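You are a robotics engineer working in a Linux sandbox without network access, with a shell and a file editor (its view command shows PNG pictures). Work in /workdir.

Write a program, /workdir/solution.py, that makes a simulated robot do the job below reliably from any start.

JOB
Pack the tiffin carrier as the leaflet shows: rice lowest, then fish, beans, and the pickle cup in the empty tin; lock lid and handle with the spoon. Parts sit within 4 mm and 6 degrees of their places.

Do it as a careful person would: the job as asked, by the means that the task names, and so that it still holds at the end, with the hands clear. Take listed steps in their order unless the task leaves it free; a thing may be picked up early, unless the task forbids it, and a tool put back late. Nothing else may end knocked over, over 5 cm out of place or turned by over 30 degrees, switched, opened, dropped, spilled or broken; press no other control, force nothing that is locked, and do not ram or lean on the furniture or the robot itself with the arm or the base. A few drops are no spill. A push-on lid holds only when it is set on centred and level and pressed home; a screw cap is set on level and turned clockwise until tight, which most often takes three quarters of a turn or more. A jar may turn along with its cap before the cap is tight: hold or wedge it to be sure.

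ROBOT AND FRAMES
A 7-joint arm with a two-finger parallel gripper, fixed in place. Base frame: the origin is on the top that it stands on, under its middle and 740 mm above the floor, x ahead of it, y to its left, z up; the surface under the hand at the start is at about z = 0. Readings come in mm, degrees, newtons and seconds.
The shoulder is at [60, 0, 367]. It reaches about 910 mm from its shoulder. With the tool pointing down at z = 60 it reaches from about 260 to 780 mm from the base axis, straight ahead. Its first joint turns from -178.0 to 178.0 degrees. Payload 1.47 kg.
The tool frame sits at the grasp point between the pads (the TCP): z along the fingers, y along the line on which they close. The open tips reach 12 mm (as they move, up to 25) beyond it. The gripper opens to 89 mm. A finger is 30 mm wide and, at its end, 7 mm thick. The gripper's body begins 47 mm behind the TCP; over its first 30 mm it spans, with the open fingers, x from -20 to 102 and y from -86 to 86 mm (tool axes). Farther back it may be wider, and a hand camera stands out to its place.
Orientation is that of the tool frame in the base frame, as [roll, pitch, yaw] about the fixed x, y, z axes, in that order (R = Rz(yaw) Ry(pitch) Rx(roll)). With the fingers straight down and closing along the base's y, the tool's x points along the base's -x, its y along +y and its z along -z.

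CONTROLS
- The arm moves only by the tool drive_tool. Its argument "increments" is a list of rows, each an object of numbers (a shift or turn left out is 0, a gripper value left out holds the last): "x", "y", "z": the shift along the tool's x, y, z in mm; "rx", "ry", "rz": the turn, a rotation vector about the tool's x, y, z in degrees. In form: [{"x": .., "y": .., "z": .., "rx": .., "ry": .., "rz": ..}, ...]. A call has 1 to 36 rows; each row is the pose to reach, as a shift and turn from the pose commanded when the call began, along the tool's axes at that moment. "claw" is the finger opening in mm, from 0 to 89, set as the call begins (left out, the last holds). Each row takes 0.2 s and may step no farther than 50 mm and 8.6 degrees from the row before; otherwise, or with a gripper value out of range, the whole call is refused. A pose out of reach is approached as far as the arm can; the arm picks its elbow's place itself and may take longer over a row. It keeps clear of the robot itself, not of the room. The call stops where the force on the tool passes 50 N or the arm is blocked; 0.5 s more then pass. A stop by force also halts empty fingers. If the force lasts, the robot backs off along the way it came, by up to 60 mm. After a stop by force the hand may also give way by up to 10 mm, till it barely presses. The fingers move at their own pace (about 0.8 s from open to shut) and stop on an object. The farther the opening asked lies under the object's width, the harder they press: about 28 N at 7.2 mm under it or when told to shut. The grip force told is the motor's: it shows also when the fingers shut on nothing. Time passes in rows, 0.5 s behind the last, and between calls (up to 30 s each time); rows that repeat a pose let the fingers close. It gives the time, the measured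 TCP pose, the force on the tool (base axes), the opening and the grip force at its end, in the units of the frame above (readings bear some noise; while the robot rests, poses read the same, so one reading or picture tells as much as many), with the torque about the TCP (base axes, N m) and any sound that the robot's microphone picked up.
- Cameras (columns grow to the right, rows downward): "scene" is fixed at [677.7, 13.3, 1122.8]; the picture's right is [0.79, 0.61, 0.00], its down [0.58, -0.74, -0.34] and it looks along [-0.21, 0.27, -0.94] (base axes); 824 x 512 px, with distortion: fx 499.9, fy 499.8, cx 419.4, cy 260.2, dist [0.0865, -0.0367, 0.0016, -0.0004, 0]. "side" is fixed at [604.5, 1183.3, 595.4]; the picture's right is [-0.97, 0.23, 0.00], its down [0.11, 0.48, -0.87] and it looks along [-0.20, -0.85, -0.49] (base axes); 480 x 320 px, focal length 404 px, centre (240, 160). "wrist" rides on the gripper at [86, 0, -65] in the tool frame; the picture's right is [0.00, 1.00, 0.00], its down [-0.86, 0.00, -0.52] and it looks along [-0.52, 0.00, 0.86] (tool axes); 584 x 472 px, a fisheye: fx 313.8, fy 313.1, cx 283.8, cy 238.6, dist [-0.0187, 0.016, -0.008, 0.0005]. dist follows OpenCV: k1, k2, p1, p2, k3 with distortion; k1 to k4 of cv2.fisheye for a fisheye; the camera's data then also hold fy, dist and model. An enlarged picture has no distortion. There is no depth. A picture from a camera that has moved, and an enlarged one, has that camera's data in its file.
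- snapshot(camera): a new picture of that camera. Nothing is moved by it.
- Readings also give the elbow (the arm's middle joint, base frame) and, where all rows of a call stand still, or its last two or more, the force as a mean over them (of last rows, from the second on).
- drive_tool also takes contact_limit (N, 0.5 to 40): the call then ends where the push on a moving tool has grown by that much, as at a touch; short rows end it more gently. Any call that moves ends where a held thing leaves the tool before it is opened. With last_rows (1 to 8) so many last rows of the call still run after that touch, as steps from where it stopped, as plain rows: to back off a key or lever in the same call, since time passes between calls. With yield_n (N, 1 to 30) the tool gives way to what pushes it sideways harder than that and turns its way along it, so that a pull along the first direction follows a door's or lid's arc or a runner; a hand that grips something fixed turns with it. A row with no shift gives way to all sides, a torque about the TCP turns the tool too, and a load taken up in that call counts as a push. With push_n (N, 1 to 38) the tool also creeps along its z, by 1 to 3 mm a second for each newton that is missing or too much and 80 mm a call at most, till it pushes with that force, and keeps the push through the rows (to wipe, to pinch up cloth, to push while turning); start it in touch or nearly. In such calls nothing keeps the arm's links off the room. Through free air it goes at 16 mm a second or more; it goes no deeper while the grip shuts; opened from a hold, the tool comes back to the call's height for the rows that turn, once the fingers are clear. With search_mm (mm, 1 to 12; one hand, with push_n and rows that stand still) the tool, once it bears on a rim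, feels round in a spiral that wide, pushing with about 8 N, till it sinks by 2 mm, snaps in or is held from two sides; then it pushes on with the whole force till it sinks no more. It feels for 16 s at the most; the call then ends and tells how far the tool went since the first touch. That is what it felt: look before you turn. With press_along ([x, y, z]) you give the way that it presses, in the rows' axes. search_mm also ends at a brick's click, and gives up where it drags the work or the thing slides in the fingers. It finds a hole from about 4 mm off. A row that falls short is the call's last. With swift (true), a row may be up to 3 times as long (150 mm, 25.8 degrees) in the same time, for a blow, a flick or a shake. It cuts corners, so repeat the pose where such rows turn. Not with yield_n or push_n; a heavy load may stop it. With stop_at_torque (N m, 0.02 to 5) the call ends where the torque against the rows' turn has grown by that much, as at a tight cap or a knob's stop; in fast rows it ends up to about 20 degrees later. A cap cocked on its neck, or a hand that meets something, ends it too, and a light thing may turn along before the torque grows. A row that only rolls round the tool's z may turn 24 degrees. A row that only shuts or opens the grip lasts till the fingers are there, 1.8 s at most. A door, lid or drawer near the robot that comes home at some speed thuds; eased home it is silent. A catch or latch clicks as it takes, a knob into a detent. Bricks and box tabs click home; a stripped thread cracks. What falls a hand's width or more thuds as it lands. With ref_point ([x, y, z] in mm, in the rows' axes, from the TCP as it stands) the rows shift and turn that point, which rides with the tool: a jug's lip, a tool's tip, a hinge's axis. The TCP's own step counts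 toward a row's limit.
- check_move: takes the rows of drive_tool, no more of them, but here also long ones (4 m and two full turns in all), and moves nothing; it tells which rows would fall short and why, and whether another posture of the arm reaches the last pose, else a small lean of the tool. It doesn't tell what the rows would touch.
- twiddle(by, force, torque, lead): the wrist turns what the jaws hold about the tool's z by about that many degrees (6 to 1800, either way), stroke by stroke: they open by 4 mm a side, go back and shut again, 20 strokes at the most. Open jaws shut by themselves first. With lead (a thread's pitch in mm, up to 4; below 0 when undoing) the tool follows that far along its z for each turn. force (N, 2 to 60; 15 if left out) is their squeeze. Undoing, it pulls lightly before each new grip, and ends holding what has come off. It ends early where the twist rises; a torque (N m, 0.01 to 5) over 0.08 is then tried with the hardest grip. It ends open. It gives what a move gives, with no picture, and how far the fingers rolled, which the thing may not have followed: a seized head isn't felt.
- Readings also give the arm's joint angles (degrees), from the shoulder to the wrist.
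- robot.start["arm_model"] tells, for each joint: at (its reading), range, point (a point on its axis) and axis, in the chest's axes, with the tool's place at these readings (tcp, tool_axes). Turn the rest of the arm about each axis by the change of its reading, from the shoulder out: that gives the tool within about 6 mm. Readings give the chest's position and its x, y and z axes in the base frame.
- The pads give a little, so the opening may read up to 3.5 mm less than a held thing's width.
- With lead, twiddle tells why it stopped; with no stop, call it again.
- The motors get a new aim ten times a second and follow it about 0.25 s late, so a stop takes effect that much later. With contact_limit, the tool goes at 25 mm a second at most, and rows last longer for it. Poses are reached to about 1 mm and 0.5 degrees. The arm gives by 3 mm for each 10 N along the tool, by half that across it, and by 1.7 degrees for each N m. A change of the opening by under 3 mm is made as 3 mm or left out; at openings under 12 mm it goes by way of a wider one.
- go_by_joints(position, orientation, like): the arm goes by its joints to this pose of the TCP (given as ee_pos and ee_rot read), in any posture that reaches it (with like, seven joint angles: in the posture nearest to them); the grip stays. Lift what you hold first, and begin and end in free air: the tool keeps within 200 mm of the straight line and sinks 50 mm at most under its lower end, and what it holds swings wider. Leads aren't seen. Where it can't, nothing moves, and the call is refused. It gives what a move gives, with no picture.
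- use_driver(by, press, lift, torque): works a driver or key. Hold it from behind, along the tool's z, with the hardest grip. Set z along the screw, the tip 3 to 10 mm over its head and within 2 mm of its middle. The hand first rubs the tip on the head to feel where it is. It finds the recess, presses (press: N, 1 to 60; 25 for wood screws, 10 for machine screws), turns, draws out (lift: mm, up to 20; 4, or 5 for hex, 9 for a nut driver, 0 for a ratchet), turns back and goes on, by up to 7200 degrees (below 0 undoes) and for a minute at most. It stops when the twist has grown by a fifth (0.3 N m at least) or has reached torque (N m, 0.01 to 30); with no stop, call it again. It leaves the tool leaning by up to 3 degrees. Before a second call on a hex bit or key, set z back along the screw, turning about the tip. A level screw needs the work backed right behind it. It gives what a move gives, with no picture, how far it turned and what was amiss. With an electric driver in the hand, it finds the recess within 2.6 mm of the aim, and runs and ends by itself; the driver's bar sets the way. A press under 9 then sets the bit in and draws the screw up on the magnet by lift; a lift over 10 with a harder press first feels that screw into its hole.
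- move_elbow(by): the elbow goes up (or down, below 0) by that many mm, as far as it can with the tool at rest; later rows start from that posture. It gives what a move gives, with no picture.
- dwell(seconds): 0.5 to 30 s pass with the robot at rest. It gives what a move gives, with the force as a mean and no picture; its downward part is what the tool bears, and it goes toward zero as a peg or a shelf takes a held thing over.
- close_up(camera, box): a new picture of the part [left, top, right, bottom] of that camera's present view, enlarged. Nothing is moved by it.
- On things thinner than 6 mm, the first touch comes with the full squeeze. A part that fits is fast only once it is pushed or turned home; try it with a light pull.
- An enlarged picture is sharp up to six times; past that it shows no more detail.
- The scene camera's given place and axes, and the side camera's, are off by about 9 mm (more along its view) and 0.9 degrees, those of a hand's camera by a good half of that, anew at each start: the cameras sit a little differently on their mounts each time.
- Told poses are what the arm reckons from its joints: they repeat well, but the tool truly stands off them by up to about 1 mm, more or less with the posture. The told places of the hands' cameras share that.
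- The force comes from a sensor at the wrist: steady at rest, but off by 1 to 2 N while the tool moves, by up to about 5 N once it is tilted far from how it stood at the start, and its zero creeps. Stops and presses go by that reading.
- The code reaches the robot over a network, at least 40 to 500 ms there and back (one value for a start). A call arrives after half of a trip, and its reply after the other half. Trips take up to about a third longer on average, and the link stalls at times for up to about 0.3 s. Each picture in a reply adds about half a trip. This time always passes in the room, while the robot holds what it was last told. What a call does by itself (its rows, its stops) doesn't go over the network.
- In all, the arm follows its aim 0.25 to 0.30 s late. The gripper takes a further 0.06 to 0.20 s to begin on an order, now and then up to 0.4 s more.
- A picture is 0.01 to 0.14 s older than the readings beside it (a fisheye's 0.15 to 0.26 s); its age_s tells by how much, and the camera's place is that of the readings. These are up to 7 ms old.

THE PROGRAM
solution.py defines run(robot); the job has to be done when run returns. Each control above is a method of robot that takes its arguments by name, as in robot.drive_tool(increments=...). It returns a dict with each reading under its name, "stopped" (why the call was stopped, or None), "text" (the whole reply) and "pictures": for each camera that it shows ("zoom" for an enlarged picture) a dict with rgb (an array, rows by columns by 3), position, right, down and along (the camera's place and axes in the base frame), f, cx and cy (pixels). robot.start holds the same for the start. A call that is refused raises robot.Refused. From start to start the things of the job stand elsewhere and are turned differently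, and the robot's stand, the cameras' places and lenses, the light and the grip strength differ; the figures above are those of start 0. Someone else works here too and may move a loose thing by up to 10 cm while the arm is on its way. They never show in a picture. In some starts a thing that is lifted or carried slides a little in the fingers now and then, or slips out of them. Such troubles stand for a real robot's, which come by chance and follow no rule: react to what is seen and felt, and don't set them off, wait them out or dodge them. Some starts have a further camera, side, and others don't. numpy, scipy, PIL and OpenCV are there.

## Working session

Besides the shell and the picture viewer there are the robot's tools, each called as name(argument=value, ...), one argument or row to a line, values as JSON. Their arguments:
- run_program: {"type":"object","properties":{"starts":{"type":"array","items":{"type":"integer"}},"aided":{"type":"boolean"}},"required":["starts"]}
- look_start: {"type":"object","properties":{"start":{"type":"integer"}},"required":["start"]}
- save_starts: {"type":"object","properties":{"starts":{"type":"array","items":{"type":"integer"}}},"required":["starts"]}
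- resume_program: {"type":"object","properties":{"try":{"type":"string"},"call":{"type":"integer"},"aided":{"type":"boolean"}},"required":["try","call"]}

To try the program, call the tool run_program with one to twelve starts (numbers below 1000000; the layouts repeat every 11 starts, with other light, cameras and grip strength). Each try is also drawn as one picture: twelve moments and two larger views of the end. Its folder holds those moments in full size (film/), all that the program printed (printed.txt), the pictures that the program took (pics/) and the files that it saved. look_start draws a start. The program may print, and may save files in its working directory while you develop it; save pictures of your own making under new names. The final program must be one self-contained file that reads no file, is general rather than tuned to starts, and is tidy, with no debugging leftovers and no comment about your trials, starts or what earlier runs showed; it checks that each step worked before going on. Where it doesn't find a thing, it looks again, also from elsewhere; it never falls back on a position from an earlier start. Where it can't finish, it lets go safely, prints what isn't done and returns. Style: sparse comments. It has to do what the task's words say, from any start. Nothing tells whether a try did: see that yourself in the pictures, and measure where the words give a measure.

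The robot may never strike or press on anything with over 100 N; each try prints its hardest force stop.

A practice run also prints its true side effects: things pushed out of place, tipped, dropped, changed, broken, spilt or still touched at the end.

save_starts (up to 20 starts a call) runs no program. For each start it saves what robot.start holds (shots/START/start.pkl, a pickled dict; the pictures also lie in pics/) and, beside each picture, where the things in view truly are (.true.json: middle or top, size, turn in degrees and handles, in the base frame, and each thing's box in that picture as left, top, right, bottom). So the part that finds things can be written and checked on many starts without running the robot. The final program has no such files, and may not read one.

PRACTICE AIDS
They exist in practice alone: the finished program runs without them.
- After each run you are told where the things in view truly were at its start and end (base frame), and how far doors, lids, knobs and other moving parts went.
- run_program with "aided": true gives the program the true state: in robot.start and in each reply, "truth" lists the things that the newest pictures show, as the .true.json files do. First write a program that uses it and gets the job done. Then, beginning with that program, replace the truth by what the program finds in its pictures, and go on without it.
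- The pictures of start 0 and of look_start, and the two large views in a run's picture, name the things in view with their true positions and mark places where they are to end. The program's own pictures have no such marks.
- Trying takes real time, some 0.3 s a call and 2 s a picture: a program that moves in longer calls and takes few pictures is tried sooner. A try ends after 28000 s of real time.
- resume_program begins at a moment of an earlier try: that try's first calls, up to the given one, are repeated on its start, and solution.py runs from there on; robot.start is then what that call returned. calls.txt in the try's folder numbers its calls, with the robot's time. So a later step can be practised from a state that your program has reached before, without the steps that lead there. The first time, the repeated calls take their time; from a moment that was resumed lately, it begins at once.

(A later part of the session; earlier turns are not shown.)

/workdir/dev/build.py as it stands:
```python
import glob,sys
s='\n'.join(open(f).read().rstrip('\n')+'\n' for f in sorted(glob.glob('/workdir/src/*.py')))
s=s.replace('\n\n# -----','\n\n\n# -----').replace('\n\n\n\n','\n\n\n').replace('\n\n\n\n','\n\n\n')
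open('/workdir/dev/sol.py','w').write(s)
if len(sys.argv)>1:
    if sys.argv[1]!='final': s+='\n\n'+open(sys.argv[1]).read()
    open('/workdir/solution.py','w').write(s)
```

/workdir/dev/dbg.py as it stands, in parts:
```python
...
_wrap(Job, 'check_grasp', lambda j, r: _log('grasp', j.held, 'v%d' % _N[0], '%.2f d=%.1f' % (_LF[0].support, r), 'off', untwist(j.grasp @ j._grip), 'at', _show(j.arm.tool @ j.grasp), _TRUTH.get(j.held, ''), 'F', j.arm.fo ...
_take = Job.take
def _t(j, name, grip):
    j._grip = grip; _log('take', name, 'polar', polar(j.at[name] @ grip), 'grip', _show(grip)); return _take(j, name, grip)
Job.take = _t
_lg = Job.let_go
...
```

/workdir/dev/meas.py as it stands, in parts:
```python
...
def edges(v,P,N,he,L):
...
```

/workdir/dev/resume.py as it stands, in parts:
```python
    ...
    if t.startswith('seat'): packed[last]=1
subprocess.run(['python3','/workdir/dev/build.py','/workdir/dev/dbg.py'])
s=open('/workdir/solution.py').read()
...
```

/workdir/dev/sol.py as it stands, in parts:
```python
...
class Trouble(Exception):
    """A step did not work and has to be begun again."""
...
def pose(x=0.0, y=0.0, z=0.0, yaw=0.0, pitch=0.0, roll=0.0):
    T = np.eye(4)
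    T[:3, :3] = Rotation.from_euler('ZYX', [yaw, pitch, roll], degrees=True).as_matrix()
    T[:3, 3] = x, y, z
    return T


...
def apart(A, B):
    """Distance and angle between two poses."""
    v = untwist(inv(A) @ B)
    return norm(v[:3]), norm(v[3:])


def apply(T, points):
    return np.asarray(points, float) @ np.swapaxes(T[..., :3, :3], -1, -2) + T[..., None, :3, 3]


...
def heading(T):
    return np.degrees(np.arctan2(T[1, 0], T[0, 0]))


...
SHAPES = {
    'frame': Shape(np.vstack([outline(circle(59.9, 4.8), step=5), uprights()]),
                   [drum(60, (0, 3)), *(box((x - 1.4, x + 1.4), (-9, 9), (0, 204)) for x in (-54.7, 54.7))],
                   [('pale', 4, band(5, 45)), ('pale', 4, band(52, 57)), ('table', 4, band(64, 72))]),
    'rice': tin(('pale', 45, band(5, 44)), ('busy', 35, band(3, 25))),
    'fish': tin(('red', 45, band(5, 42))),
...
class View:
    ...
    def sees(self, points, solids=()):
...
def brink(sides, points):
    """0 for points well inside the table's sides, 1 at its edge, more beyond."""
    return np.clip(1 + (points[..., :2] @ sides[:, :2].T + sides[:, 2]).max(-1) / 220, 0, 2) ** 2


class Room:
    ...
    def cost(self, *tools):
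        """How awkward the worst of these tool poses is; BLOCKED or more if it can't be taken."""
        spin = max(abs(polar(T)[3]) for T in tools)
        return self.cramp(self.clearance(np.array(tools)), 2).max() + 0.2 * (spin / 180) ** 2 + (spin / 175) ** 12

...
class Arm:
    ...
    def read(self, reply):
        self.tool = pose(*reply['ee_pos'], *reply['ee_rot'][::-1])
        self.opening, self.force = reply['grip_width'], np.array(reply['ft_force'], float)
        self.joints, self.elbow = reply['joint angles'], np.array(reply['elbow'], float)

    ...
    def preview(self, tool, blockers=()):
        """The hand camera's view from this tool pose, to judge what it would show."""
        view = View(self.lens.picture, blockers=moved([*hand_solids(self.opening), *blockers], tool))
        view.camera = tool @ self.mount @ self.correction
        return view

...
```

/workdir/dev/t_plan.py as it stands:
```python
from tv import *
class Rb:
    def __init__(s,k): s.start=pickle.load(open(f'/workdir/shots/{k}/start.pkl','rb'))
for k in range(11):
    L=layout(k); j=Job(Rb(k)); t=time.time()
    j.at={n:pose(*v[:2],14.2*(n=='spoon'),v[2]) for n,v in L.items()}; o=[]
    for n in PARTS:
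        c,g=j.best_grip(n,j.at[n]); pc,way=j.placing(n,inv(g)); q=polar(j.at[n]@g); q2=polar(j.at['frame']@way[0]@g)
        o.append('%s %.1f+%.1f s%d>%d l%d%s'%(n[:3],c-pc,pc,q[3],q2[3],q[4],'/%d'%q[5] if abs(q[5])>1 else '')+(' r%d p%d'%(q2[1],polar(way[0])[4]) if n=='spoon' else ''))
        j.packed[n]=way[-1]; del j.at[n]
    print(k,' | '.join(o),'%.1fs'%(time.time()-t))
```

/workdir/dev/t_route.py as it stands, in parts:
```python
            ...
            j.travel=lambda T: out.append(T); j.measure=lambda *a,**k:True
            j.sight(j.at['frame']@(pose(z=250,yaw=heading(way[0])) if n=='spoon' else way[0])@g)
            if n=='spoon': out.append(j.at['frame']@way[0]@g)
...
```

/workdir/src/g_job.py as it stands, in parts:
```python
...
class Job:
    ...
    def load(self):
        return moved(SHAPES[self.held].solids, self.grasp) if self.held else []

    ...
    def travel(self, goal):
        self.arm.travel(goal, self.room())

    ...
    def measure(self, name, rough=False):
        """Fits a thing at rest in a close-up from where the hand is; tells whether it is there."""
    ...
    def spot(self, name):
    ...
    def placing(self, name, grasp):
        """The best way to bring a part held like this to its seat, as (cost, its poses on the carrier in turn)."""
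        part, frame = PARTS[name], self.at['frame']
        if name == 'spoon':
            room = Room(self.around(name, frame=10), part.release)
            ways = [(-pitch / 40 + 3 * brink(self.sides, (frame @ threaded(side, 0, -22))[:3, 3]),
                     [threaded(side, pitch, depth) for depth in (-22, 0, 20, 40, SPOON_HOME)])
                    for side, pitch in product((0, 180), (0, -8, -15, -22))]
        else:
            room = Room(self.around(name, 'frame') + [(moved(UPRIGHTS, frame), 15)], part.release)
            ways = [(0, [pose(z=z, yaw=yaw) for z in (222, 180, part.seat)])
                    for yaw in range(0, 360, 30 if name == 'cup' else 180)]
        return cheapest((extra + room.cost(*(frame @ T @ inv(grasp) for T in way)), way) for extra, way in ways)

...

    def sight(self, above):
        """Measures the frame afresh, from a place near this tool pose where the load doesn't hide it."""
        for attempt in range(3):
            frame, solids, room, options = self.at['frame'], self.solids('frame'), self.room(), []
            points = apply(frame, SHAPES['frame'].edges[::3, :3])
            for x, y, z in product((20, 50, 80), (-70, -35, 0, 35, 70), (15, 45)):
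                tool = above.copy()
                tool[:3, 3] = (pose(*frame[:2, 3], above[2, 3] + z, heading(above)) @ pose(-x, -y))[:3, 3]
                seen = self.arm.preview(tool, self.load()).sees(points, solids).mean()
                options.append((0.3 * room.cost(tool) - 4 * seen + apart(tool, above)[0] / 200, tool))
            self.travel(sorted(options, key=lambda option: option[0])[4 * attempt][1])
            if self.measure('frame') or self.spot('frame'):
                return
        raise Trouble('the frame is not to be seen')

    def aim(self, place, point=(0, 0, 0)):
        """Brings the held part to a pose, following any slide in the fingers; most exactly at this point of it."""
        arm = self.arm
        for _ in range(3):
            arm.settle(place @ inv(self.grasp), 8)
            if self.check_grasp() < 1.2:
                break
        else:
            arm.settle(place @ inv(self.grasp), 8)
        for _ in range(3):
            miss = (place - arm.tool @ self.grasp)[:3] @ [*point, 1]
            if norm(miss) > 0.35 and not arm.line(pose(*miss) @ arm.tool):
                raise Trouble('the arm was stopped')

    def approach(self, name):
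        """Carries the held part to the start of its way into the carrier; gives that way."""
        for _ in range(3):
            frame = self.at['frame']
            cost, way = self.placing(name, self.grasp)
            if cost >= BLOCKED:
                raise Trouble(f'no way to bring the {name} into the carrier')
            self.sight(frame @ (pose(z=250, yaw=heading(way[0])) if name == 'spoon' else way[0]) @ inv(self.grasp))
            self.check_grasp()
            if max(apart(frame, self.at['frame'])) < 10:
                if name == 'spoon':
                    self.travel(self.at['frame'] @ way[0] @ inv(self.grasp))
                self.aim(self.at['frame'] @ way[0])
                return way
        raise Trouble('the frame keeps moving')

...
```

```bash
cd /workdir; python3 - <<'E'
p='src/g_job.py'; s=open(p).read()
a=s.index("    def sight(self, above):"); b=s.index("    def aim(self, place")
s=s[:a]+'''    def sight(self, goal):
        """Measures the frame afresh on the way to this tool pose, from where the load doesn't hide it."""
        for attempt in range(3):
            frame, solids, room, options = self.at['frame'], self.solids('frame'), self.room(), []
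            points = apply(frame, SHAPES['frame'].edges[::3, :3])
            offsets = (product((60, 100, 140), (-150, -110, 0, 110, 150), (15, 45)) if self.held == 'spoon' else
                       product((-20, -50, -80), (-70, -35, 0, 35, 70), (15, 45)))
            for x, y, z in offsets:
                tool = goal.copy()
                tool[:3, 3] = (pose(*frame[:2, 3], goal[2, 3] + z, heading(goal)) @ pose(x, y))[:3, 3]
                seen = self.arm.preview(tool, self.load()).sees(points, solids).mean()
                way = apart(tool, goal)[0] + apart(tool, self.arm.tool)[0] / 2
                options.append((0.3 * room.cost(tool) - 4 * seen + way / 250 + brink(self.sides, tool[:3, 3]), tool))
            self.travel(sorted(options, key=lambda option: option[0])[4 * attempt][1])
            if self.measure('frame') or self.spot('frame'):
                return
        raise Trouble('the frame is not to be seen')

'''+s[b:]
s=s.replace("self.sight(frame @ (pose(z=250, yaw=heading(way[0])) if name == 'spoon' else way[0]) @ inv(self.grasp))","self.sight(frame @ way[0] @ inv(self.grasp))")
open(p,'w').write(s)
p='dev/t_route.py'; s=open(p).read()
s=s.replace("j.sight(j.at['frame']@(pose(z=250,yaw=heading(way[0])) if n=='spoon' else way[0])@g)","j.sight(j.at['frame']@way[0]@g)")
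open(p,'w').write(s)
E
python3 dev/build.py; cd dev; python3 t_route.py 0 1 8 | cut -c1-110; python3 t_plan.py
```

```text
0 rice c 0.1 0.0 1.6s len 521 clear 19.0 end [-20. -82. 237.] grip [  0.   0. 180.]
0 fish c 0.0 0.0 1.6s len 495 clear 16.0 end [-50.  47. 267.] grip [180.   0. 180.]
0 beans c 0.1 0.0 1.6s len 560 clear 19.0 end [-20.  82. 237.] grip [  0.   0. 180.]
0 empty c 0.1 0.0 1.8s len 625 clear 19.0 end [-50. -47. 267.] grip [180.   0. 180.]
0 cup c 0.0 0.0 1.0s len 320 clear 19.0 end [  0. -40. 237.] grip [ 30.   0. 180.]
0 lid c 0.3 0.0 1.9s len 533 clear 14.0 end [ 35. -24. 267.] grip [ -90.   12. -180.]
0 handle c 0.4 0.0 1.7s len 608 clear 17.0 end [-18.  70. 267.] grip [  0. -14. 180.]
0 spoon c 0.4 0.3 1.5s len 445 clear 10.0 end [-29. 150. 219.] grip [  0.   8. 180.]
0 spoon c 0.4 0.3 1.1s len 225 clear 15.0 end [-170.    0.  204.] grip [  0.   8. 180.]
1 rice c 0.0 0.0 1.1s len 268 clear 19.0 end [-20. -82. 237.] grip [180.   0. 180.]
1 fish c 0.0 0.0 1.5s len 450 clear 19.0 end [-50.  47. 267.] grip [  0.   0. 180.]
1 beans c 0.0 0.0 1.6s len 472 clear 19.0 end [-50.  47. 267.] grip [  0.   0. 180.]
1 empty c 0.1 0.0 1.2s len 251 clear 19.0 end [-20. 117. 237.] grip [  0.   0. 180.]
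1 cup c 0.0 0.0 1.0s len 345 clear 19.0 end [ 18. -71. 237.] grip [ 30.   0. 180.]
1 lid c 0.0 0.0 2.0s len 580 clear 19.0 end [  5. -61. 267.] grip [ 60.   0. 180.]
1 handle c 0.0 0.0 1.4s len 464 clear 15.0 end [-20.  70. 237.] grip [180.   0. 180.]
1 spoon c 1.1 1.1 1.6s len 509 clear 14.0 end [ 24. 150. 203.] grip [  0.  15. 180.]
1 spoon c 1.1 1.1 1.1s len 226 clear 14.0 end [170.  -0. 188.] grip [  0.  15. 180.]
8 rice c 0.0 0.0 1.6s len 486 clear 19.0 end [-50.  47. 267.] grip [180.   0. 180.]
8 fish c 0.0 0.0 1.6s len 496 clear 19.0 end [-50.  47. 267.] grip [180.   0. 180.]
8 beans c 0.0 0.0 1.5s len 444 clear 19.0 end [-50.  47. 267.] grip [  0.   0. 180.]
8 empty c 0.0 0.0 1.2s len 302 clear 19.0 end [-20. 117. 237.] grip [  0.   0. 180.]
8 cup c 0.0 0.0 1.3s len 571 clear 14.0 end [ 18. -71. 237.] grip [-90.   0. 180.]
8 lid c 0.0 0.0 2.2s len 654 clear 16.0 end [  5. -61. 267.] grip [-120.    0.  180.]
8 handle c 1.0 0.0 1.5s len 469 clear 14.0 end [-16.  70. 267.] grip [180. -27. 180.]
8 spoon c 0.6 0.4 1.5s len 380 clear 7.0 end [ 68.  -0. 203.] grip [  0.   0. 180.]
8 spoon c 0.6 0.4 1.2s len 200 clear 5.0 end [170.  -0. 188.] grip [  0.   0. 180.]
0 ric 0.0+0.0 s54>-81 l0 | fis 0.0+0.0 s-3>-78 l0 | bea 0.0+0.0 s51>-78 l0 | emp 0.0+0.0 s51>-81 l0 | cup 0.0+0.0 s-3>-49 l0 | lid 0.3+0.0 s18>9 l11 | han 0.4+0.0 s-32>-80 l-13 | spo 0.1+0.3 s47>65 l7 r417 p-7 0.5s
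1 ric 0.0+0.0 s-8>-43 l0 | fis 0.0+0.0 s18>-32 l0 | bea 0.0+0.0 s80>-32 l0 | emp 0.0+0.0 s-84>-32 l0 | cup 0.0+0.0 s10>-8 l0 | lid 0.0+0.0 s2>21 l0 | han 0.0+0.0 s-24>-38 l0 | spo 0.0+1.1 s57>-23 l15 r595 p0 0.6s
2 ric 0.0+0.0 s44>-84 l0 | fis 0.0+0.0 s48>-84 l0 | bea 0.4+0.0 s35>-83 l9 | emp 0.0+0.0 s21>-84 l0 | cup 0.0+0.0 s0>-54 l0 | lid 0.0+0.0 s4>35 l0 | han 0.4+0.0 s21>-84 l-13 | spo 0.0+0.2 s34>-53 l14 r478 p0 0.5s
3 ric 0.0+0.0 s-87>18 l0 | fis 0.2+0.0 s1>18 l0 | bea 0.3+0.0 s41>31 l9 | emp 0.0+0.0 s-67>18 l0 | cup 0.0+0.0 s4>-4 l0 | lid 0.3+0.0 s-7>54 l12 | han 0.0+0.0 s59>25 l0 | spo 0.0+0.0 s37>15 l14 r617 p0 0.5s
4 ric 0.7+0.0 s27>-5 l0 | fis 54.0+0.0 s88>-5 l0 | bea 0.0+0.0 s-31>-15 l0 | emp 0.0+0.0 s14>-5 l0 | cup 0.0+0.0 s-78>-10 l0 | lid 0.3+0.0 s-36>19 l12 | han 0.0+0.0 s66>-10 l0 | spo 0.3+0.4 s4>-7 l0 r721 p-14 0.5s
5 ric 0.0+0.0 s0>20 l0 | fis 0.0+0.0 s-29>20 l0 | bea 0.1+0.0 s-108>20 l0 | emp 0.0+0.0 s-82>20 l0 | cup 0.0+0.0 s-1>-2 l0 | lid 0.3+0.0 s-51>27 l12 | han 0.5+0.0 s51>27 l-14/-14 | spo 0.0+0.2 s44>16 l14 r621 p0 0.5s
6 ric 0.0+0.0 s-88>-26 l0 | fis 0.0+0.0 s64>-26 l0 | bea 0.0+0.0 s67>-26 l0 | emp 0.0+0.0 s9>-26 l0 | cup 0.0+0.0 s4>-2 l0 | lid 0.3+0.0 s3>27 l12 | han 0.4+0.0 s-38>-32 l-13 | spo 0.8+0.6 s55>116 l0 r247 p-7 0.5s
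7 ric 0.0+0.0 s-58>-62 l0 | fis 0.0+0.0 s-21>-62 l0 | bea 0.4+0.0 s29>-54 l9 | emp 0.0+0.0 s65>-62 l0 | cup 0.0+0.0 s-5>-29 l0 | lid 0.3+0.0 s-10>0 l12 | han 0.4+0.0 s-59>-58 l0/14 | spo 0.6+0.4 s32>-35 l14 r526 p0 0.5s
8 ric 0.0+0.0 s35>-39 l0 | fis 0.0+0.0 s30>-39 l0 | bea 0.0+0.0 s54>-39 l0 | emp 0.0+0.0 s1>-39 l0 | cup 0.0+0.0 s-14>-14 l0 | lid 0.0+0.0 s-32>15 l0 | han 1.0+0.0 s-3>-44 l-27 | spo 0.3+0.4 s26>-28 l0 r643 p0 0.5s
9 ric 0.0+0.0 s11>-35 l0 | fis 0.0+0.0 s25>-35 l0 | bea 0.1+0.0 s-114>-46 l0 | emp 0.0+0.0 s24>-35 l0 | cup 0.0+0.0 s-6>-11 l0 | lid 0.0+0.0 s6>-11 l0 | han 0.4+0.0 s-75>-41 l0/14 | spo 0.4+0.7 s44>100 l0 r260 p-7 0.5s
10 ric 0.0+0.0 s29>77 l0 | fis 0.0+0.0 s44>77 l0 | bea 0.1+0.1 s-93>-102 l0 | emp 0.0+0.0 s46>77 l0 | cup 0.0+0.0 s-10>46 l0 | lid 0.0+0.0 s10>-43 l0 | han 0.4+0.0 s-63>76 l0/14 | spo 0.0+0.0 s60>45 l15 r476 p0 0.5s
```

View /workdir/pics/o.png

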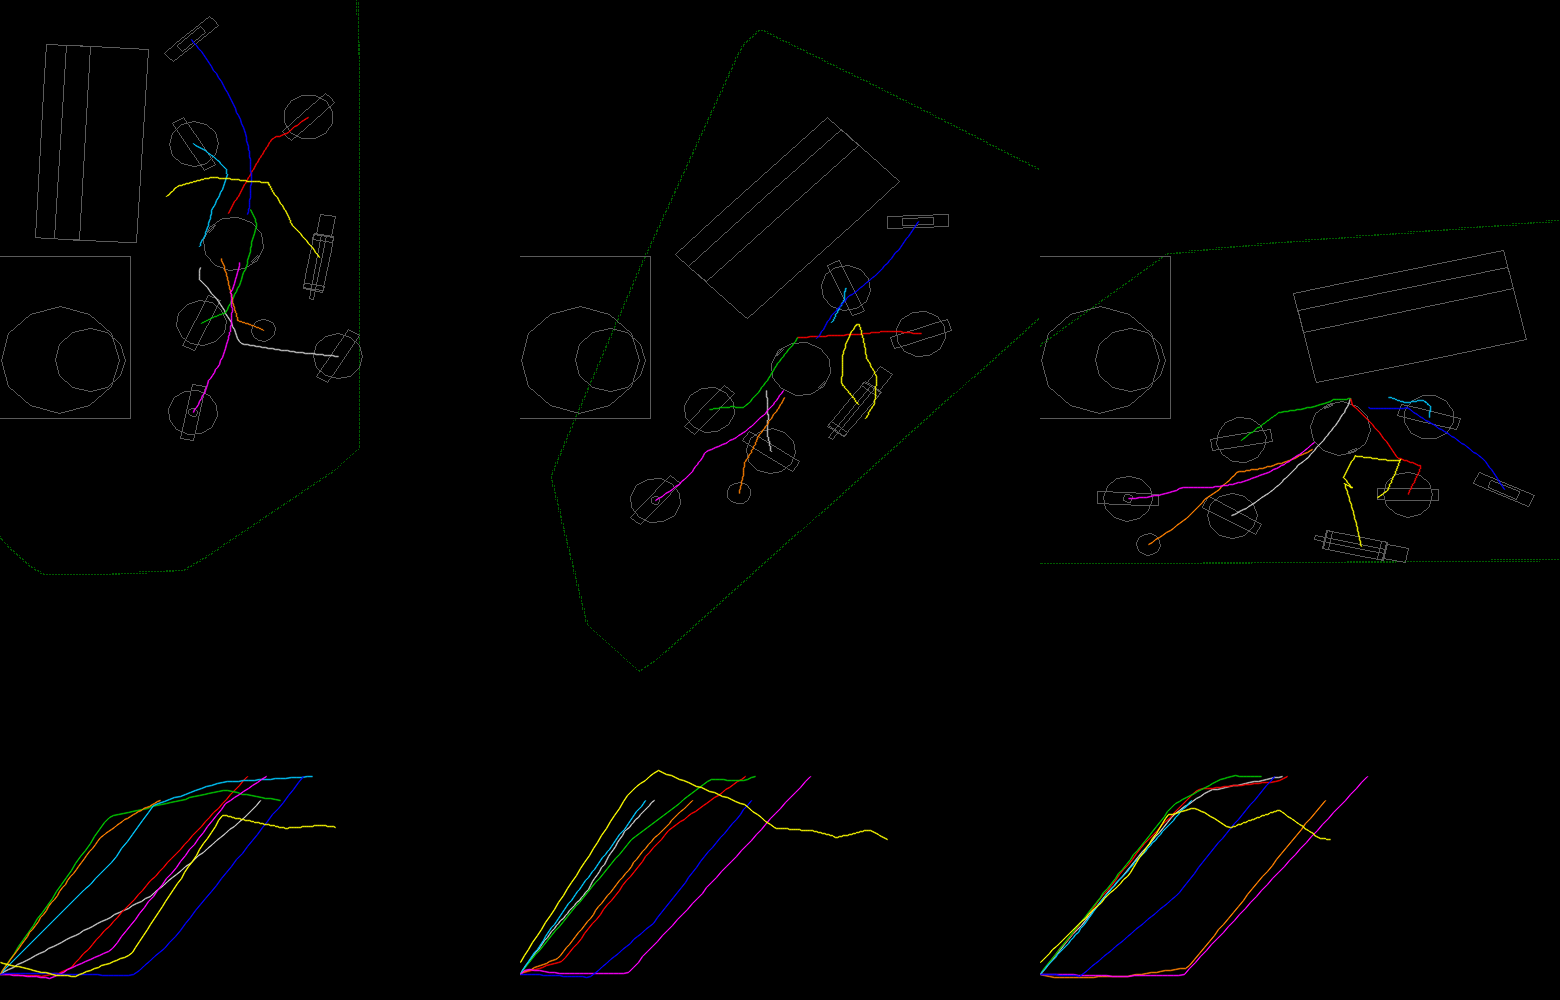

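```bash
cd /workdir; sed -i 's/(-150, -110, 0, 110, 150)/(-150, -110, 110, 150)/; s/-pitch \/ 40 + 3 \* brink/-pitch \/ 40 + brink/' src/g_job.py; python3 - <<'E'
p='/workdir/dev/dbg.py'; s=open(p).read()
s=s.replace("_take = Job.take","_take = Job.grab").replace("Job.take = _t","Job.grab = _t")
open(p,'w').write(s)
E
python3 dev/build.py dev/dbg.py; cd dev; python3 t_plan.py | sed 's/.*| spo/spo/'
```

```text
spo 0.0+0.2 s47>-50 l15 r492 p0 0.5s
spo 0.0+0.4 s57>-23 l15 r595 p0 0.5s
spo 0.0+0.1 s34>-53 l14 r478 p0 0.5s
spo 0.0+0.0 s37>15 l14 r617 p0 0.5s
spo 0.3+0.4 s4>-7 l0 r721 p-14 0.6s
spo 0.0+0.1 s44>16 l14 r621 p0 0.5s
spo 0.6+0.5 s55>-20 l8 r633 p0 0.5s
spo 0.6+0.1 s32>-35 l14 r526 p0 0.5s
spo 0.3+0.1 s26>-28 l0 r643 p0 0.5s
spo 0.0+0.5 s44>-25 l15 r591 p0 0.6s
spo 0.0+0.0 s60>45 l15 r476 p0 0.5s
```

run_program(
  starts=[11,12,13,14,16,17,18,19,20,21,26],
  aided=true,
)

```text
start 11: the program ran to its end; ended at 720 s after 319 calls; force stops 0; side effects: none; picture: runs/018_start11/film.png
truly, at the start (base frame, mm): carrier frame middle [347.0, 258.0, 106.0], turned -38.0 degrees; rice tin middle [556.0, 8.0, 23.0], turned 59.0 degrees; chilli fish tin middle [497.0, 540.0, 23.0], turned -136.0 degrees; bean tin middle [283.0, 82.0, 23.0], turned 65.0 degrees; empty tin middle [268.0, 480.0, 23.0], turned -59.0 degrees; pickle cup middle [407.0, 66.0, 15.0], turned -23.0 degrees; carrier lid middle [266.0, -117.0, 13.0], turned 79.0 degrees; carrying handle middle [263.0, 713.0, 30.0], turned 42.0 degrees; locking spoon middle [519.0, 228.0, 19.0], turned 80.0 degrees; spoon rest middle [517.0, 216.0, 10.0], turned 80.0 degrees
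truly, at the end (base frame, mm): carrier frame middle [347.0, 259.0, 106.0], turned -38.0 degrees; rice tin middle [347.0, 259.0, 27.0], turned -38.0 degrees; chilli fish tin middle [347.0, 258.0, 67.0], turned 143.0 degrees; bean tin middle [347.0, 258.0, 107.0], turned -37.0 degrees; empty tin middle [347.0, 258.0, 147.0], turned 143.0 degrees; pickle cup middle [347.0, 259.0, 144.0], turned -31.0 degrees; carrier lid middle [347.0, 258.0, 177.0], turned 143.0 degrees; carrying handle middle [348.0, 259.0, 207.0], turned -38.0 degrees; locking spoon middle [359.0, 250.0, 190.0], turned -38.0 degrees; spoon rest middle [517.0, 216.0, 10.0], turned 80.0 degrees
The carrier is packed and locked.

start 12: the program ran to its end; ended at 1570 s after 572 calls; force stops 0; side effects: none; picture: runs/018_start12/film.png
truly, at the start (base frame, mm): carrier frame middle [442.0, -19.0, 106.0], turned -41.0 degrees; rice tin middle [382.0, -203.0, 23.0], turned 146.0 degrees; chilli fish tin middle [682.0, 58.0, 23.0], turned 20.0 degrees; bean tin middle [259.0, -111.0, 23.0], turned 49.0 degrees; empty tin middle [532.0, 160.0, 23.0], turned -66.0 degrees; pickle cup middle [318.0, -296.0, 15.0], turned -68.0 degrees; carrier lid middle [151.0, -312.0, 13.0], turned -131.0 degrees; carrying handle middle [676.0, 308.0, 30.0], turned -178.0 degrees; locking spoon middle [557.0, -99.0, 19.0], turned 53.0 degrees; spoon rest middle [549.0, -109.0, 10.0], turned 53.0 degrees
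truly, at the end (base frame, mm): carrier frame middle [442.0, -19.0, 106.0], turned -42.0 degrees; rice tin middle [442.0, -19.0, 27.0], turned 138.0 degrees; chilli fish tin middle [441.0, -20.0, 67.0], turned -42.0 degrees; bean tin middle [442.0, -21.0, 107.0], turned -41.0 degrees; empty tin middle [442.0, -20.0, 147.0], turned -42.0 degrees; pickle cup middle [439.0, -20.0, 144.0], turned -20.0 degrees; carrier lid middle [441.0, -20.0, 177.0], turned -43.0 degrees; carrying handle middle [470.0, 61.0, 14.0], turned 159.0 degrees; locking spoon middle [557.0, -99.0, 19.0], turned 53.0 degrees
Trouble: the arm was stopped.
Trouble: the arm was stopped.
Trouble: the handle slipped out.
Trouble: the arm was stopped.
Trouble: the handle is not to be seen.
Trouble: the handle is not to be seen.
Trouble: the handle is not to be seen.
Trouble: the handle is not to be seen.
Trouble: the handle is not to be seen.
Trouble: the handle is not to be seen.
Not done (the handle is not to be seen): handle, spoon

start 13: the program ran to its end; ended at 465 s after 156 calls; force stops 0; side effects: none; picture: runs/018_start13/film.png
truly, at the start (base frame, mm): carrier frame middle [423.0, 133.0, 106.0], turned -64.0 degrees; rice tin middle [403.0, -111.0, 23.0], turned 32.0 degrees; chilli fish tin middle [750.0, 219.0, 23.0], turned 69.0 degrees; bean tin middle [240.0, 75.0, 23.0], turned 47.0 degrees; empty tin middle [586.0, 258.0, 23.0], turned -128.0 degrees; pickle cup middle [295.0, -322.0, 15.0], turned -143.0 degrees; carrier lid middle [227.0, -198.0, 13.0], turned 15.0 degrees; carrying handle middle [661.0, 400.0, 30.0], turned 55.0 degrees; locking spoon middle [558.0, -8.0, 19.0], turned 38.0 degrees; spoon rest middle [548.0, -16.0, 10.0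], turned 38.0 degrees
truly, at the end (base frame, mm): carrier frame middle [423.0, 133.0, 106.0], turned -64.0 degrees; rice tin middle [423.0, 134.0, 27.0], turned -64.0 degrees; chilli fish tin middle [424.0, 134.0, 67.0], turned -64.0 degrees; bean tin middle [192.0, 1.0, 23.0], turned 47.0 degrees; empty tin middle [586.0, 258.0, 23.0], turned -128.0 degrees; pickle cup middle [295.0, -322.0, 15.0], turned -143.0 degrees; carrier lid middle [227.0, -198.0, 13.0], turned 15.0 degrees; carrying handle middle [661.0, 400.0, 30.0], turned 55.0 degrees; locking spoon middle [558.0, -8.0, 19.0], turned 38.0 degrees; spoon rest middle [548.0, -16.0, 10.0], turned 38.0 degrees; leaflet middle [377.0, 462.0, 133.0], turned 51.0 degrees
Trouble: the beans has moved.
Trouble: the beans is out of reach.
Trouble: the beans is out of reach.
Trouble: the beans is out of reach.
Trouble: the beans is out of reach.
Trouble: the beans is out of reach.
Trouble: the beans is out of reach.
Trouble: the beans is out of reach.
Not done (the beans is out of reach): beans, empty, cup, lid, handle, spoon

start 14: the program ran to its end; ended at 936 s after 352 calls; force stops 0; side effects: none; picture: runs/018_start14/film.png
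truly, at the start (base frame, mm): carrier frame middle [432.0, 105.0, 106.0], turned 41.0 degrees; rice tin middle [385.0, -80.0, 23.0], turned -101.0 degrees; chilli fish tin middle [703.0, 281.0, 23.0], turned -151.0 degrees; bean tin middle [236.0, 54.0, 23.0], turned 48.0 degrees; empty tin middle [512.0, 220.0, 23.0], turned -40.0 degrees; pickle cup middle [349.0, -281.0, 15.0], turned 140.0 degrees; carrier lid middle [181.0, -150.0, 13.0], turned 91.0 degrees; carrying handle middle [553.0, 407.0, 30.0], turned -81.0 degrees; locking spoon middle [617.0, 8.0, 19.0], turned 43.0 degrees; spoon rest middle [608.0, 0.0, 10.0], turned 43.0 degrees
truly, at the end (base frame, mm): carrier frame middle [432.0, 105.0, 106.0], turned 41.0 degrees; rice tin middle [432.0, 105.0, 27.0], turned 41.0 degrees; chilli fish tin middle [432.0, 105.0, 67.0], turned -139.0 degrees; bean tin middle [432.0, 105.0, 107.0], turned 41.0 degrees; empty tin middle [431.0, 105.0, 147.0], turned 40.0 degrees; pickle cup middle [431.0, 105.0, 144.0], turned -179.0 degrees; carrier lid middle [432.0, 106.0, 177.0], turned -140.0 degrees; carrying handle middle [433.0, 105.0, 207.0], turned -140.0 degrees; locking spoon middle [443.0, 115.0, 190.0], turned 41.0 degrees; leaflet middle [315.0, 430.0, 133.0], turned 42.0 degrees; spoon rest middle [608.0, 0.0, 10.0], turned 43.0 degrees
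Trouble: the fingers missed the beans.
The carrier is packed and locked.

start 16: the program ran to its end; ended at 611 s after 286 calls; force stops 0; side effects: none; picture: runs/018_start16/film.png
truly, at the start (base frame, mm): carrier frame middle [354.0, 261.0, 106.0], turned -111.0 degrees; rice tin middle [453.0, 60.0, 23.0], turned -164.0 degrees; chilli fish tin middle [453.0, 456.0, 23.0], turned -156.0 degrees; bean tin middle [274.0, 75.0, 23.0], turned -93.0 degrees; empty tin middle [251.0, 471.0, 23.0], turned 166.0 degrees; pickle cup middle [506.0, -92.0, 15.0], turned 167.0 degrees; carrier lid middle [239.0, -129.0, 13.0], turned 92.0 degrees; carrying handle middle [442.0, 650.0, 30.0], turned -69.0 degrees; locking spoon middle [485.0, 264.0, 19.0], turned 83.0 degrees; spoon rest middle [483.0, 252.0, 10.0], turned 83.0 degrees
truly, at the end (base frame, mm): carrier frame middle [355.0, 261.0, 106.0], turned -111.0 degrees; rice tin middle [356.0, 262.0, 27.0], turned -112.0 degrees; chilli fish tin middle [355.0, 261.0, 67.0], turned -111.0 degrees; bean tin middle [355.0, 261.0, 107.0], turned -111.0 degrees; empty tin middle [355.0, 262.0, 147.0], turned -112.0 degrees; pickle cup middle [356.0, 265.0, 144.0], turned -153.0 degrees; carrier lid middle [239.0, -129.0, 13.0], turned 92.0 degrees; carrying handle middle [442.0, 650.0, 30.0], turned -69.0 degrees; locking spoon middle [485.0, 264.0, 19.0], turned 83.0 degrees; spoon rest middle [483.0, 252.0, 10.0], turned 83.0 degrees; leaflet middle [16.0, 477.0, 133.0], turned 88.0 degrees
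Trouble: the beans has moved.
Trouble: the fingers met something at the cup.
Trouble: the fingers met something at the cup.
Trouble: the fingers met something at the cup.
Trouble: the fingers met something at the cup.
Trouble: the fingers met something at the cup.
Trouble: the fingers met something at the cup.
Trouble: the fingers met something at the cup.
Trouble: the fingers met something at the cup.
Not done (the fingers met something at the cup): cup, lid, handle, spoon

start 17: the program ran to its end; ended at 971 s after 378 calls; force stops 0; side effects: none; picture: runs/018_start17/film.png
truly, at the start (base frame, mm): carrier frame middle [469.0, 60.0, 106.0], turned -24.0 degrees; rice tin middle [403.0, -206.0, 23.0], turned -120.0 degrees; chilli fish tin middle [659.0, 136.0, 23.0], turned 75.0 degrees; bean tin middle [281.0, -44.0, 23.0], turned 52.0 degrees; empty tin middle [552.0, 250.0, 23.0], turned 32.0 degrees; pickle cup middle [215.0, -336.0, 15.0], turned 119.0 degrees; carrier lid middle [131.0, -180.0, 13.0], turned 55.0 degrees; carrying handle middle [727.0, 319.0, 30.0], turned -13.0 degrees; locking spoon middle [553.0, -68.0, 19.0], turned 55.0 degrees; leaflet middle [259.0, 329.0, 133.0], turned 62.0 degrees; spoon rest middle [546.0, -78.0, 10.0], turned 55.0 degrees
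truly, at the end (base frame, mm): carrier frame middle [469.0, 60.0, 106.0], turned -24.0 degrees; rice tin middle [469.0, 60.0, 27.0], turned -24.0 degrees; chilli fish tin middle [470.0, 59.0, 67.0], turned -24.0 degrees; bean tin middle [469.0, 59.0, 107.0], turned -24.0 degrees; empty tin middle [470.0, 60.0, 147.0], turned -24.0 degrees; pickle cup middle [469.0, 60.0, 144.0], turned -175.0 degrees; carrier lid middle [470.0, 60.0, 177.0], turned 156.0 degrees; carrying handle middle [469.0, 61.0, 207.0], turned -23.0 degrees; locking spoon middle [650.0, 51.0, 4.0], turned 160.0 degrees; spoon rest middle [546.0, -78.0, 10.0], turned 55.0 degrees
Trouble: the arm was stopped.
Trouble: the spoon is out of reach.
Trouble: the spoon is out of reach.
Trouble: the spoon is out of reach.
Trouble: the spoon is out of reach.
Trouble: the spoon is out of reach.
Trouble: the spoon is out of reach.
Trouble: the spoon is out of reach.
Not done (the spoon is out of reach): spoon

start 18: the program ran to its end; ended at 734 s after 330 calls; force stops 0; side effects: none; picture: runs/018_start18/film.png
truly, at the start (base frame, mm): carrier frame middle [243.0, 305.0, 106.0], turned -180.0 degrees; rice tin middle [481.0, 11.0, 23.0], turned 126.0 degrees; chilli fish tin middle [435.0, 470.0, 23.0], turned 34.0 degrees; bean tin middle [205.0, 116.0, 23.0], turned 55.0 degrees; empty tin middle [252.0, 489.0, 23.0], turned 136.0 degrees; pickle cup middle [366.0, -161.0, 15.0], turned -33.0 degrees; carrier lid middle [249.0, -116.0, 13.0], turned 78.0 degrees; carrying handle middle [216.0, 726.0, 30.0], turned 18.0 degrees; locking spoon middle [356.0, 237.0, 19.0], turned 77.0 degrees; spoon rest middle [354.0, 225.0, 10.0], turned 77.0 degrees
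truly, at the end (base frame, mm): carrier frame middle [244.0, 306.0, 106.0], turned 180.0 degrees; rice tin middle [245.0, 307.0, 27.0], turned 180.0 degrees; chilli fish tin middle [244.0, 306.0, 67.0], turned 0.0 degrees; bean tin middle [245.0, 307.0, 107.0], turned 0.0 degrees; empty tin middle [244.0, 306.0, 147.0], turned -1.0 degrees; pickle cup middle [245.0, 305.0, 144.0], turned 28.0 degrees; carrier lid middle [244.0, 305.0, 177.0], turned -180.0 degrees; carrying handle middle [245.0, 307.0, 207.0], turned -1.0 degrees; locking spoon middle [259.0, 306.0, 190.0], turned 0.0 degrees; spoon rest middle [354.0, 225.0, 10.0], turned 77.0 degrees; leaflet middle [22.0, 476.0, 133.0], turned 95.0 degrees
The carrier is packed and locked.

start 19: the program ran to its end; ended at 853 s after 348 calls; force stops 0; side effects: none; picture: runs/018_start19/film.png
truly, at the start (base frame, mm): carrier frame middle [481.0, -152.0, 106.0], turned -64.0 degrees; rice tin middle [264.0, -346.0, 23.0], turned 150.0 degrees; chilli fish tin middle [616.0, -299.0, 23.0], turned 179.0 degrees; bean tin middle [283.0, -178.0, 23.0], turned 10.0 degrees; empty tin middle [658.0, -127.0, 23.0], turned -15.0 degrees; pickle cup middle [97.0, -410.0, 15.0], turned -9.0 degrees; carrier lid middle [56.0, -308.0, 13.0], turned -3.0 degrees; carrying handle middle [808.0, -288.0, 30.0], turned 155.0 degrees; locking spoon middle [522.0, -415.0, 19.0], turned -12.0 degrees; leaflet middle [620.0, 97.0, 133.0], turned 13.0 degrees
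truly, at the end (base frame, mm): carrier frame middle [481.0, -152.0, 106.0], turned -64.0 degrees; rice tin middle [481.0, -153.0, 27.0], turned 115.0 degrees; chilli fish tin middle [481.0, -152.0, 67.0], turned 116.0 degrees; bean tin middle [482.0, -152.0, 107.0], turned -64.0 degrees; empty tin middle [482.0, -152.0, 147.0], turned -64.0 degrees; pickle cup middle [482.0, -153.0, 144.0], turned 46.0 degrees; carrier lid middle [482.0, -152.0, 177.0], turned 117.0 degrees; carrying handle middle [481.0, -151.0, 207.0], turned 116.0 degrees; locking spoon middle [488.0, -166.0, 190.0], turned -64.0 degrees; leaflet middle [620.0, 97.0, 133.0], turned 13.0 degrees; spoon rest middle [510.0, -412.0, 10.0], turned -12.0 degrees
The carrier is packed and locked.

start 20: the program ran to its end; ended at 824 s after 345 calls; force stops 0; side effects: none; picture: runs/018_start20/film.png
truly, at the start (base frame, mm): carrier frame middle [442.0, 45.0, 106.0], turned -35.0 degrees; rice tin middle [336.0, -207.0, 23.0], turned -33.0 degrees; chilli fish tin middle [670.0, 80.0, 23.0], turned -151.0 degrees; bean tin middle [294.0, -34.0, 23.0], turned -128.0 degrees; empty tin middle [565.0, 172.0, 23.0], turned 39.0 degrees; pickle cup middle [304.0, -380.0, 15.0], turned 86.0 degrees; carrier lid middle [164.0, -337.0, 13.0], turned 84.0 degrees; carrying handle middle [771.0, 171.0, 30.0], turned 118.0 degrees; locking spoon middle [522.0, -75.0, 19.0], turned 42.0 degrees; leaflet middle [328.0, 330.0, 133.0], turned 44.0 degrees; spoon rest middle [513.0, -83.0, 10.0], turned 42.0 degrees
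truly, at the end (base frame, mm): carrier frame middle [443.0, 45.0, 106.0], turned -34.0 degrees; rice tin middle [444.0, 45.0, 27.0], turned -34.0 degrees; chilli fish tin middle [444.0, 46.0, 67.0], turned 145.0 degrees; bean tin middle [444.0, 46.0, 107.0], turned -35.0 degrees; empty tin middle [444.0, 46.0, 147.0], turned -34.0 degrees; pickle cup middle [443.0, 44.0, 144.0], turned 141.0 degrees; carrier lid middle [445.0, 45.0, 177.0], turned 145.0 degrees; carrying handle middle [444.0, 45.0, 207.0], turned 145.0 degrees; locking spoon middle [456.0, 38.0, 190.0], turned -34.0 degrees; leaflet middle [328.0, 330.0, 133.0], turned 44.0 degrees; spoon rest middle [513.0, -83.0, 10.0], turned 42.0 degrees
Trouble: the empty has moved.
The carrier is packed and locked.

start 21: the program ran to its end; ended at 836 s after 392 calls; force stops 1, the hardest at 50 N; side effects: none; picture: runs/018_start21/film.png
truly, at the start (base frame, mm): carrier frame middle [369.0, 171.0, 106.0], turned -75.0 degrees; rice tin middle [521.0, -22.0, 23.0], turned -158.0 degrees; chilli fish tin middle [491.0, 418.0, 23.0], turned -95.0 degrees; bean tin middle [293.0, 18.0, 23.0], turned 90.0 degrees; empty tin middle [345.0, 362.0, 23.0], turned 94.0 degrees; pickle cup middle [549.0, -144.0, 15.0], turned 93.0 degrees; carrier lid middle [268.0, -167.0, 13.0], turned 92.0 degrees; carrying handle middle [482.0, 570.0, 30.0], turned -10.0 degrees; locking spoon middle [529.0, 232.0, 19.0], turned 94.0 degrees; spoon rest middle [530.0, 220.0, 10.0], turned 94.0 degrees; leaflet middle [148.0, 366.0, 133.0], turned 91.0 degrees
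truly, at the end (base frame, mm): carrier frame middle [369.0, 171.0, 106.0], turned -75.0 degrees; rice tin middle [370.0, 172.0, 27.0], turned -75.0 degrees; chilli fish tin middle [369.0, 173.0, 67.0], turned -75.0 degrees; bean tin middle [370.0, 172.0, 107.0], turned 105.0 degrees; empty tin middle [370.0, 171.0, 147.0], turned 105.0 degrees; pickle cup middle [369.0, 172.0, 144.0], turned -163.0 degrees; carrier lid middle [369.0, 172.0, 177.0], turned 105.0 degrees; carrying handle middle [370.0, 172.0, 207.0], turned 105.0 degrees; locking spoon middle [365.0, 187.0, 190.0], turned 105.0 degrees; spoon rest middle [530.0, 220.0, 10.0], turned 94.0 degrees; leaflet middle [148.0, 366.0, 133.0], turned 91.0 degrees
Trouble: the fish has moved.
Trouble: the fingers met something at the cup.
Trouble: the fingers met something at the cup.
Trouble: the fingers met something at the cup.
Trouble: the fingers met something at the cup.
Trouble: the fingers met something at the cup.
The carrier is packed and locked.

start 26: the program ran to its end; ended at 871 s after 370 calls; force stops 0; side effects: none; picture: runs/018_start26/film.png
truly, at the start (base frame, mm): carrier frame middle [489.0, -241.0, 106.0], turned 140.0 degrees; rice tin middle [183.0, -179.0, 23.0], turned 141.0 degrees; chilli fish tin middle [705.0, -524.0, 23.0], turned -131.0 degrees; bean tin middle [410.0, -92.0, 23.0], turned 140.0 degrees; empty tin middle [629.0, -368.0, 23.0], turned 158.0 degrees; pickle cup middle [358.0, -270.0, 15.0], turned 119.0 degrees; carrier lid middle [257.0, 84.0, 13.0], turned -44.0 degrees; carrying handle middle [493.0, -460.0, 30.0], turned 20.0 degrees; locking spoon middle [287.0, -376.0, 19.0], turned -54.0 degrees; spoon rest middle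 [280.0, -366.0, 10.0], turned -54.0 degrees; leaflet middle [786.0, -114.0, 133.0], turned -35.0 degrees
truly, at the end (base frame, mm): carrier frame middle [488.0, -241.0, 106.0], turned 140.0 degrees; rice tin middle [488.0, -241.0, 27.0], turned -40.0 degrees; chilli fish tin middle [488.0, -242.0, 67.0], turned 139.0 degrees; bean tin middle [489.0, -242.0, 107.0], turned 140.0 degrees; empty tin middle [488.0, -242.0, 147.0], turned 140.0 degrees; pickle cup middle [490.0, -242.0, 144.0], turned -161.0 degrees; carrier lid middle [489.0, -242.0, 177.0], turned -41.0 degrees; carrying handle middle [489.0, -241.0, 207.0], turned -40.0 degrees; locking spoon middle [499.0, -251.0, 190.0], turned -40.0 degrees; spoon rest middle [279.0, -366.0, 10.0], turned -54.0 degrees; leaflet middle [786.0, -114.0, 133.0], turned -35.0 degrees
Trouble: the beans has moved.
The carrier is packed and locked.
```

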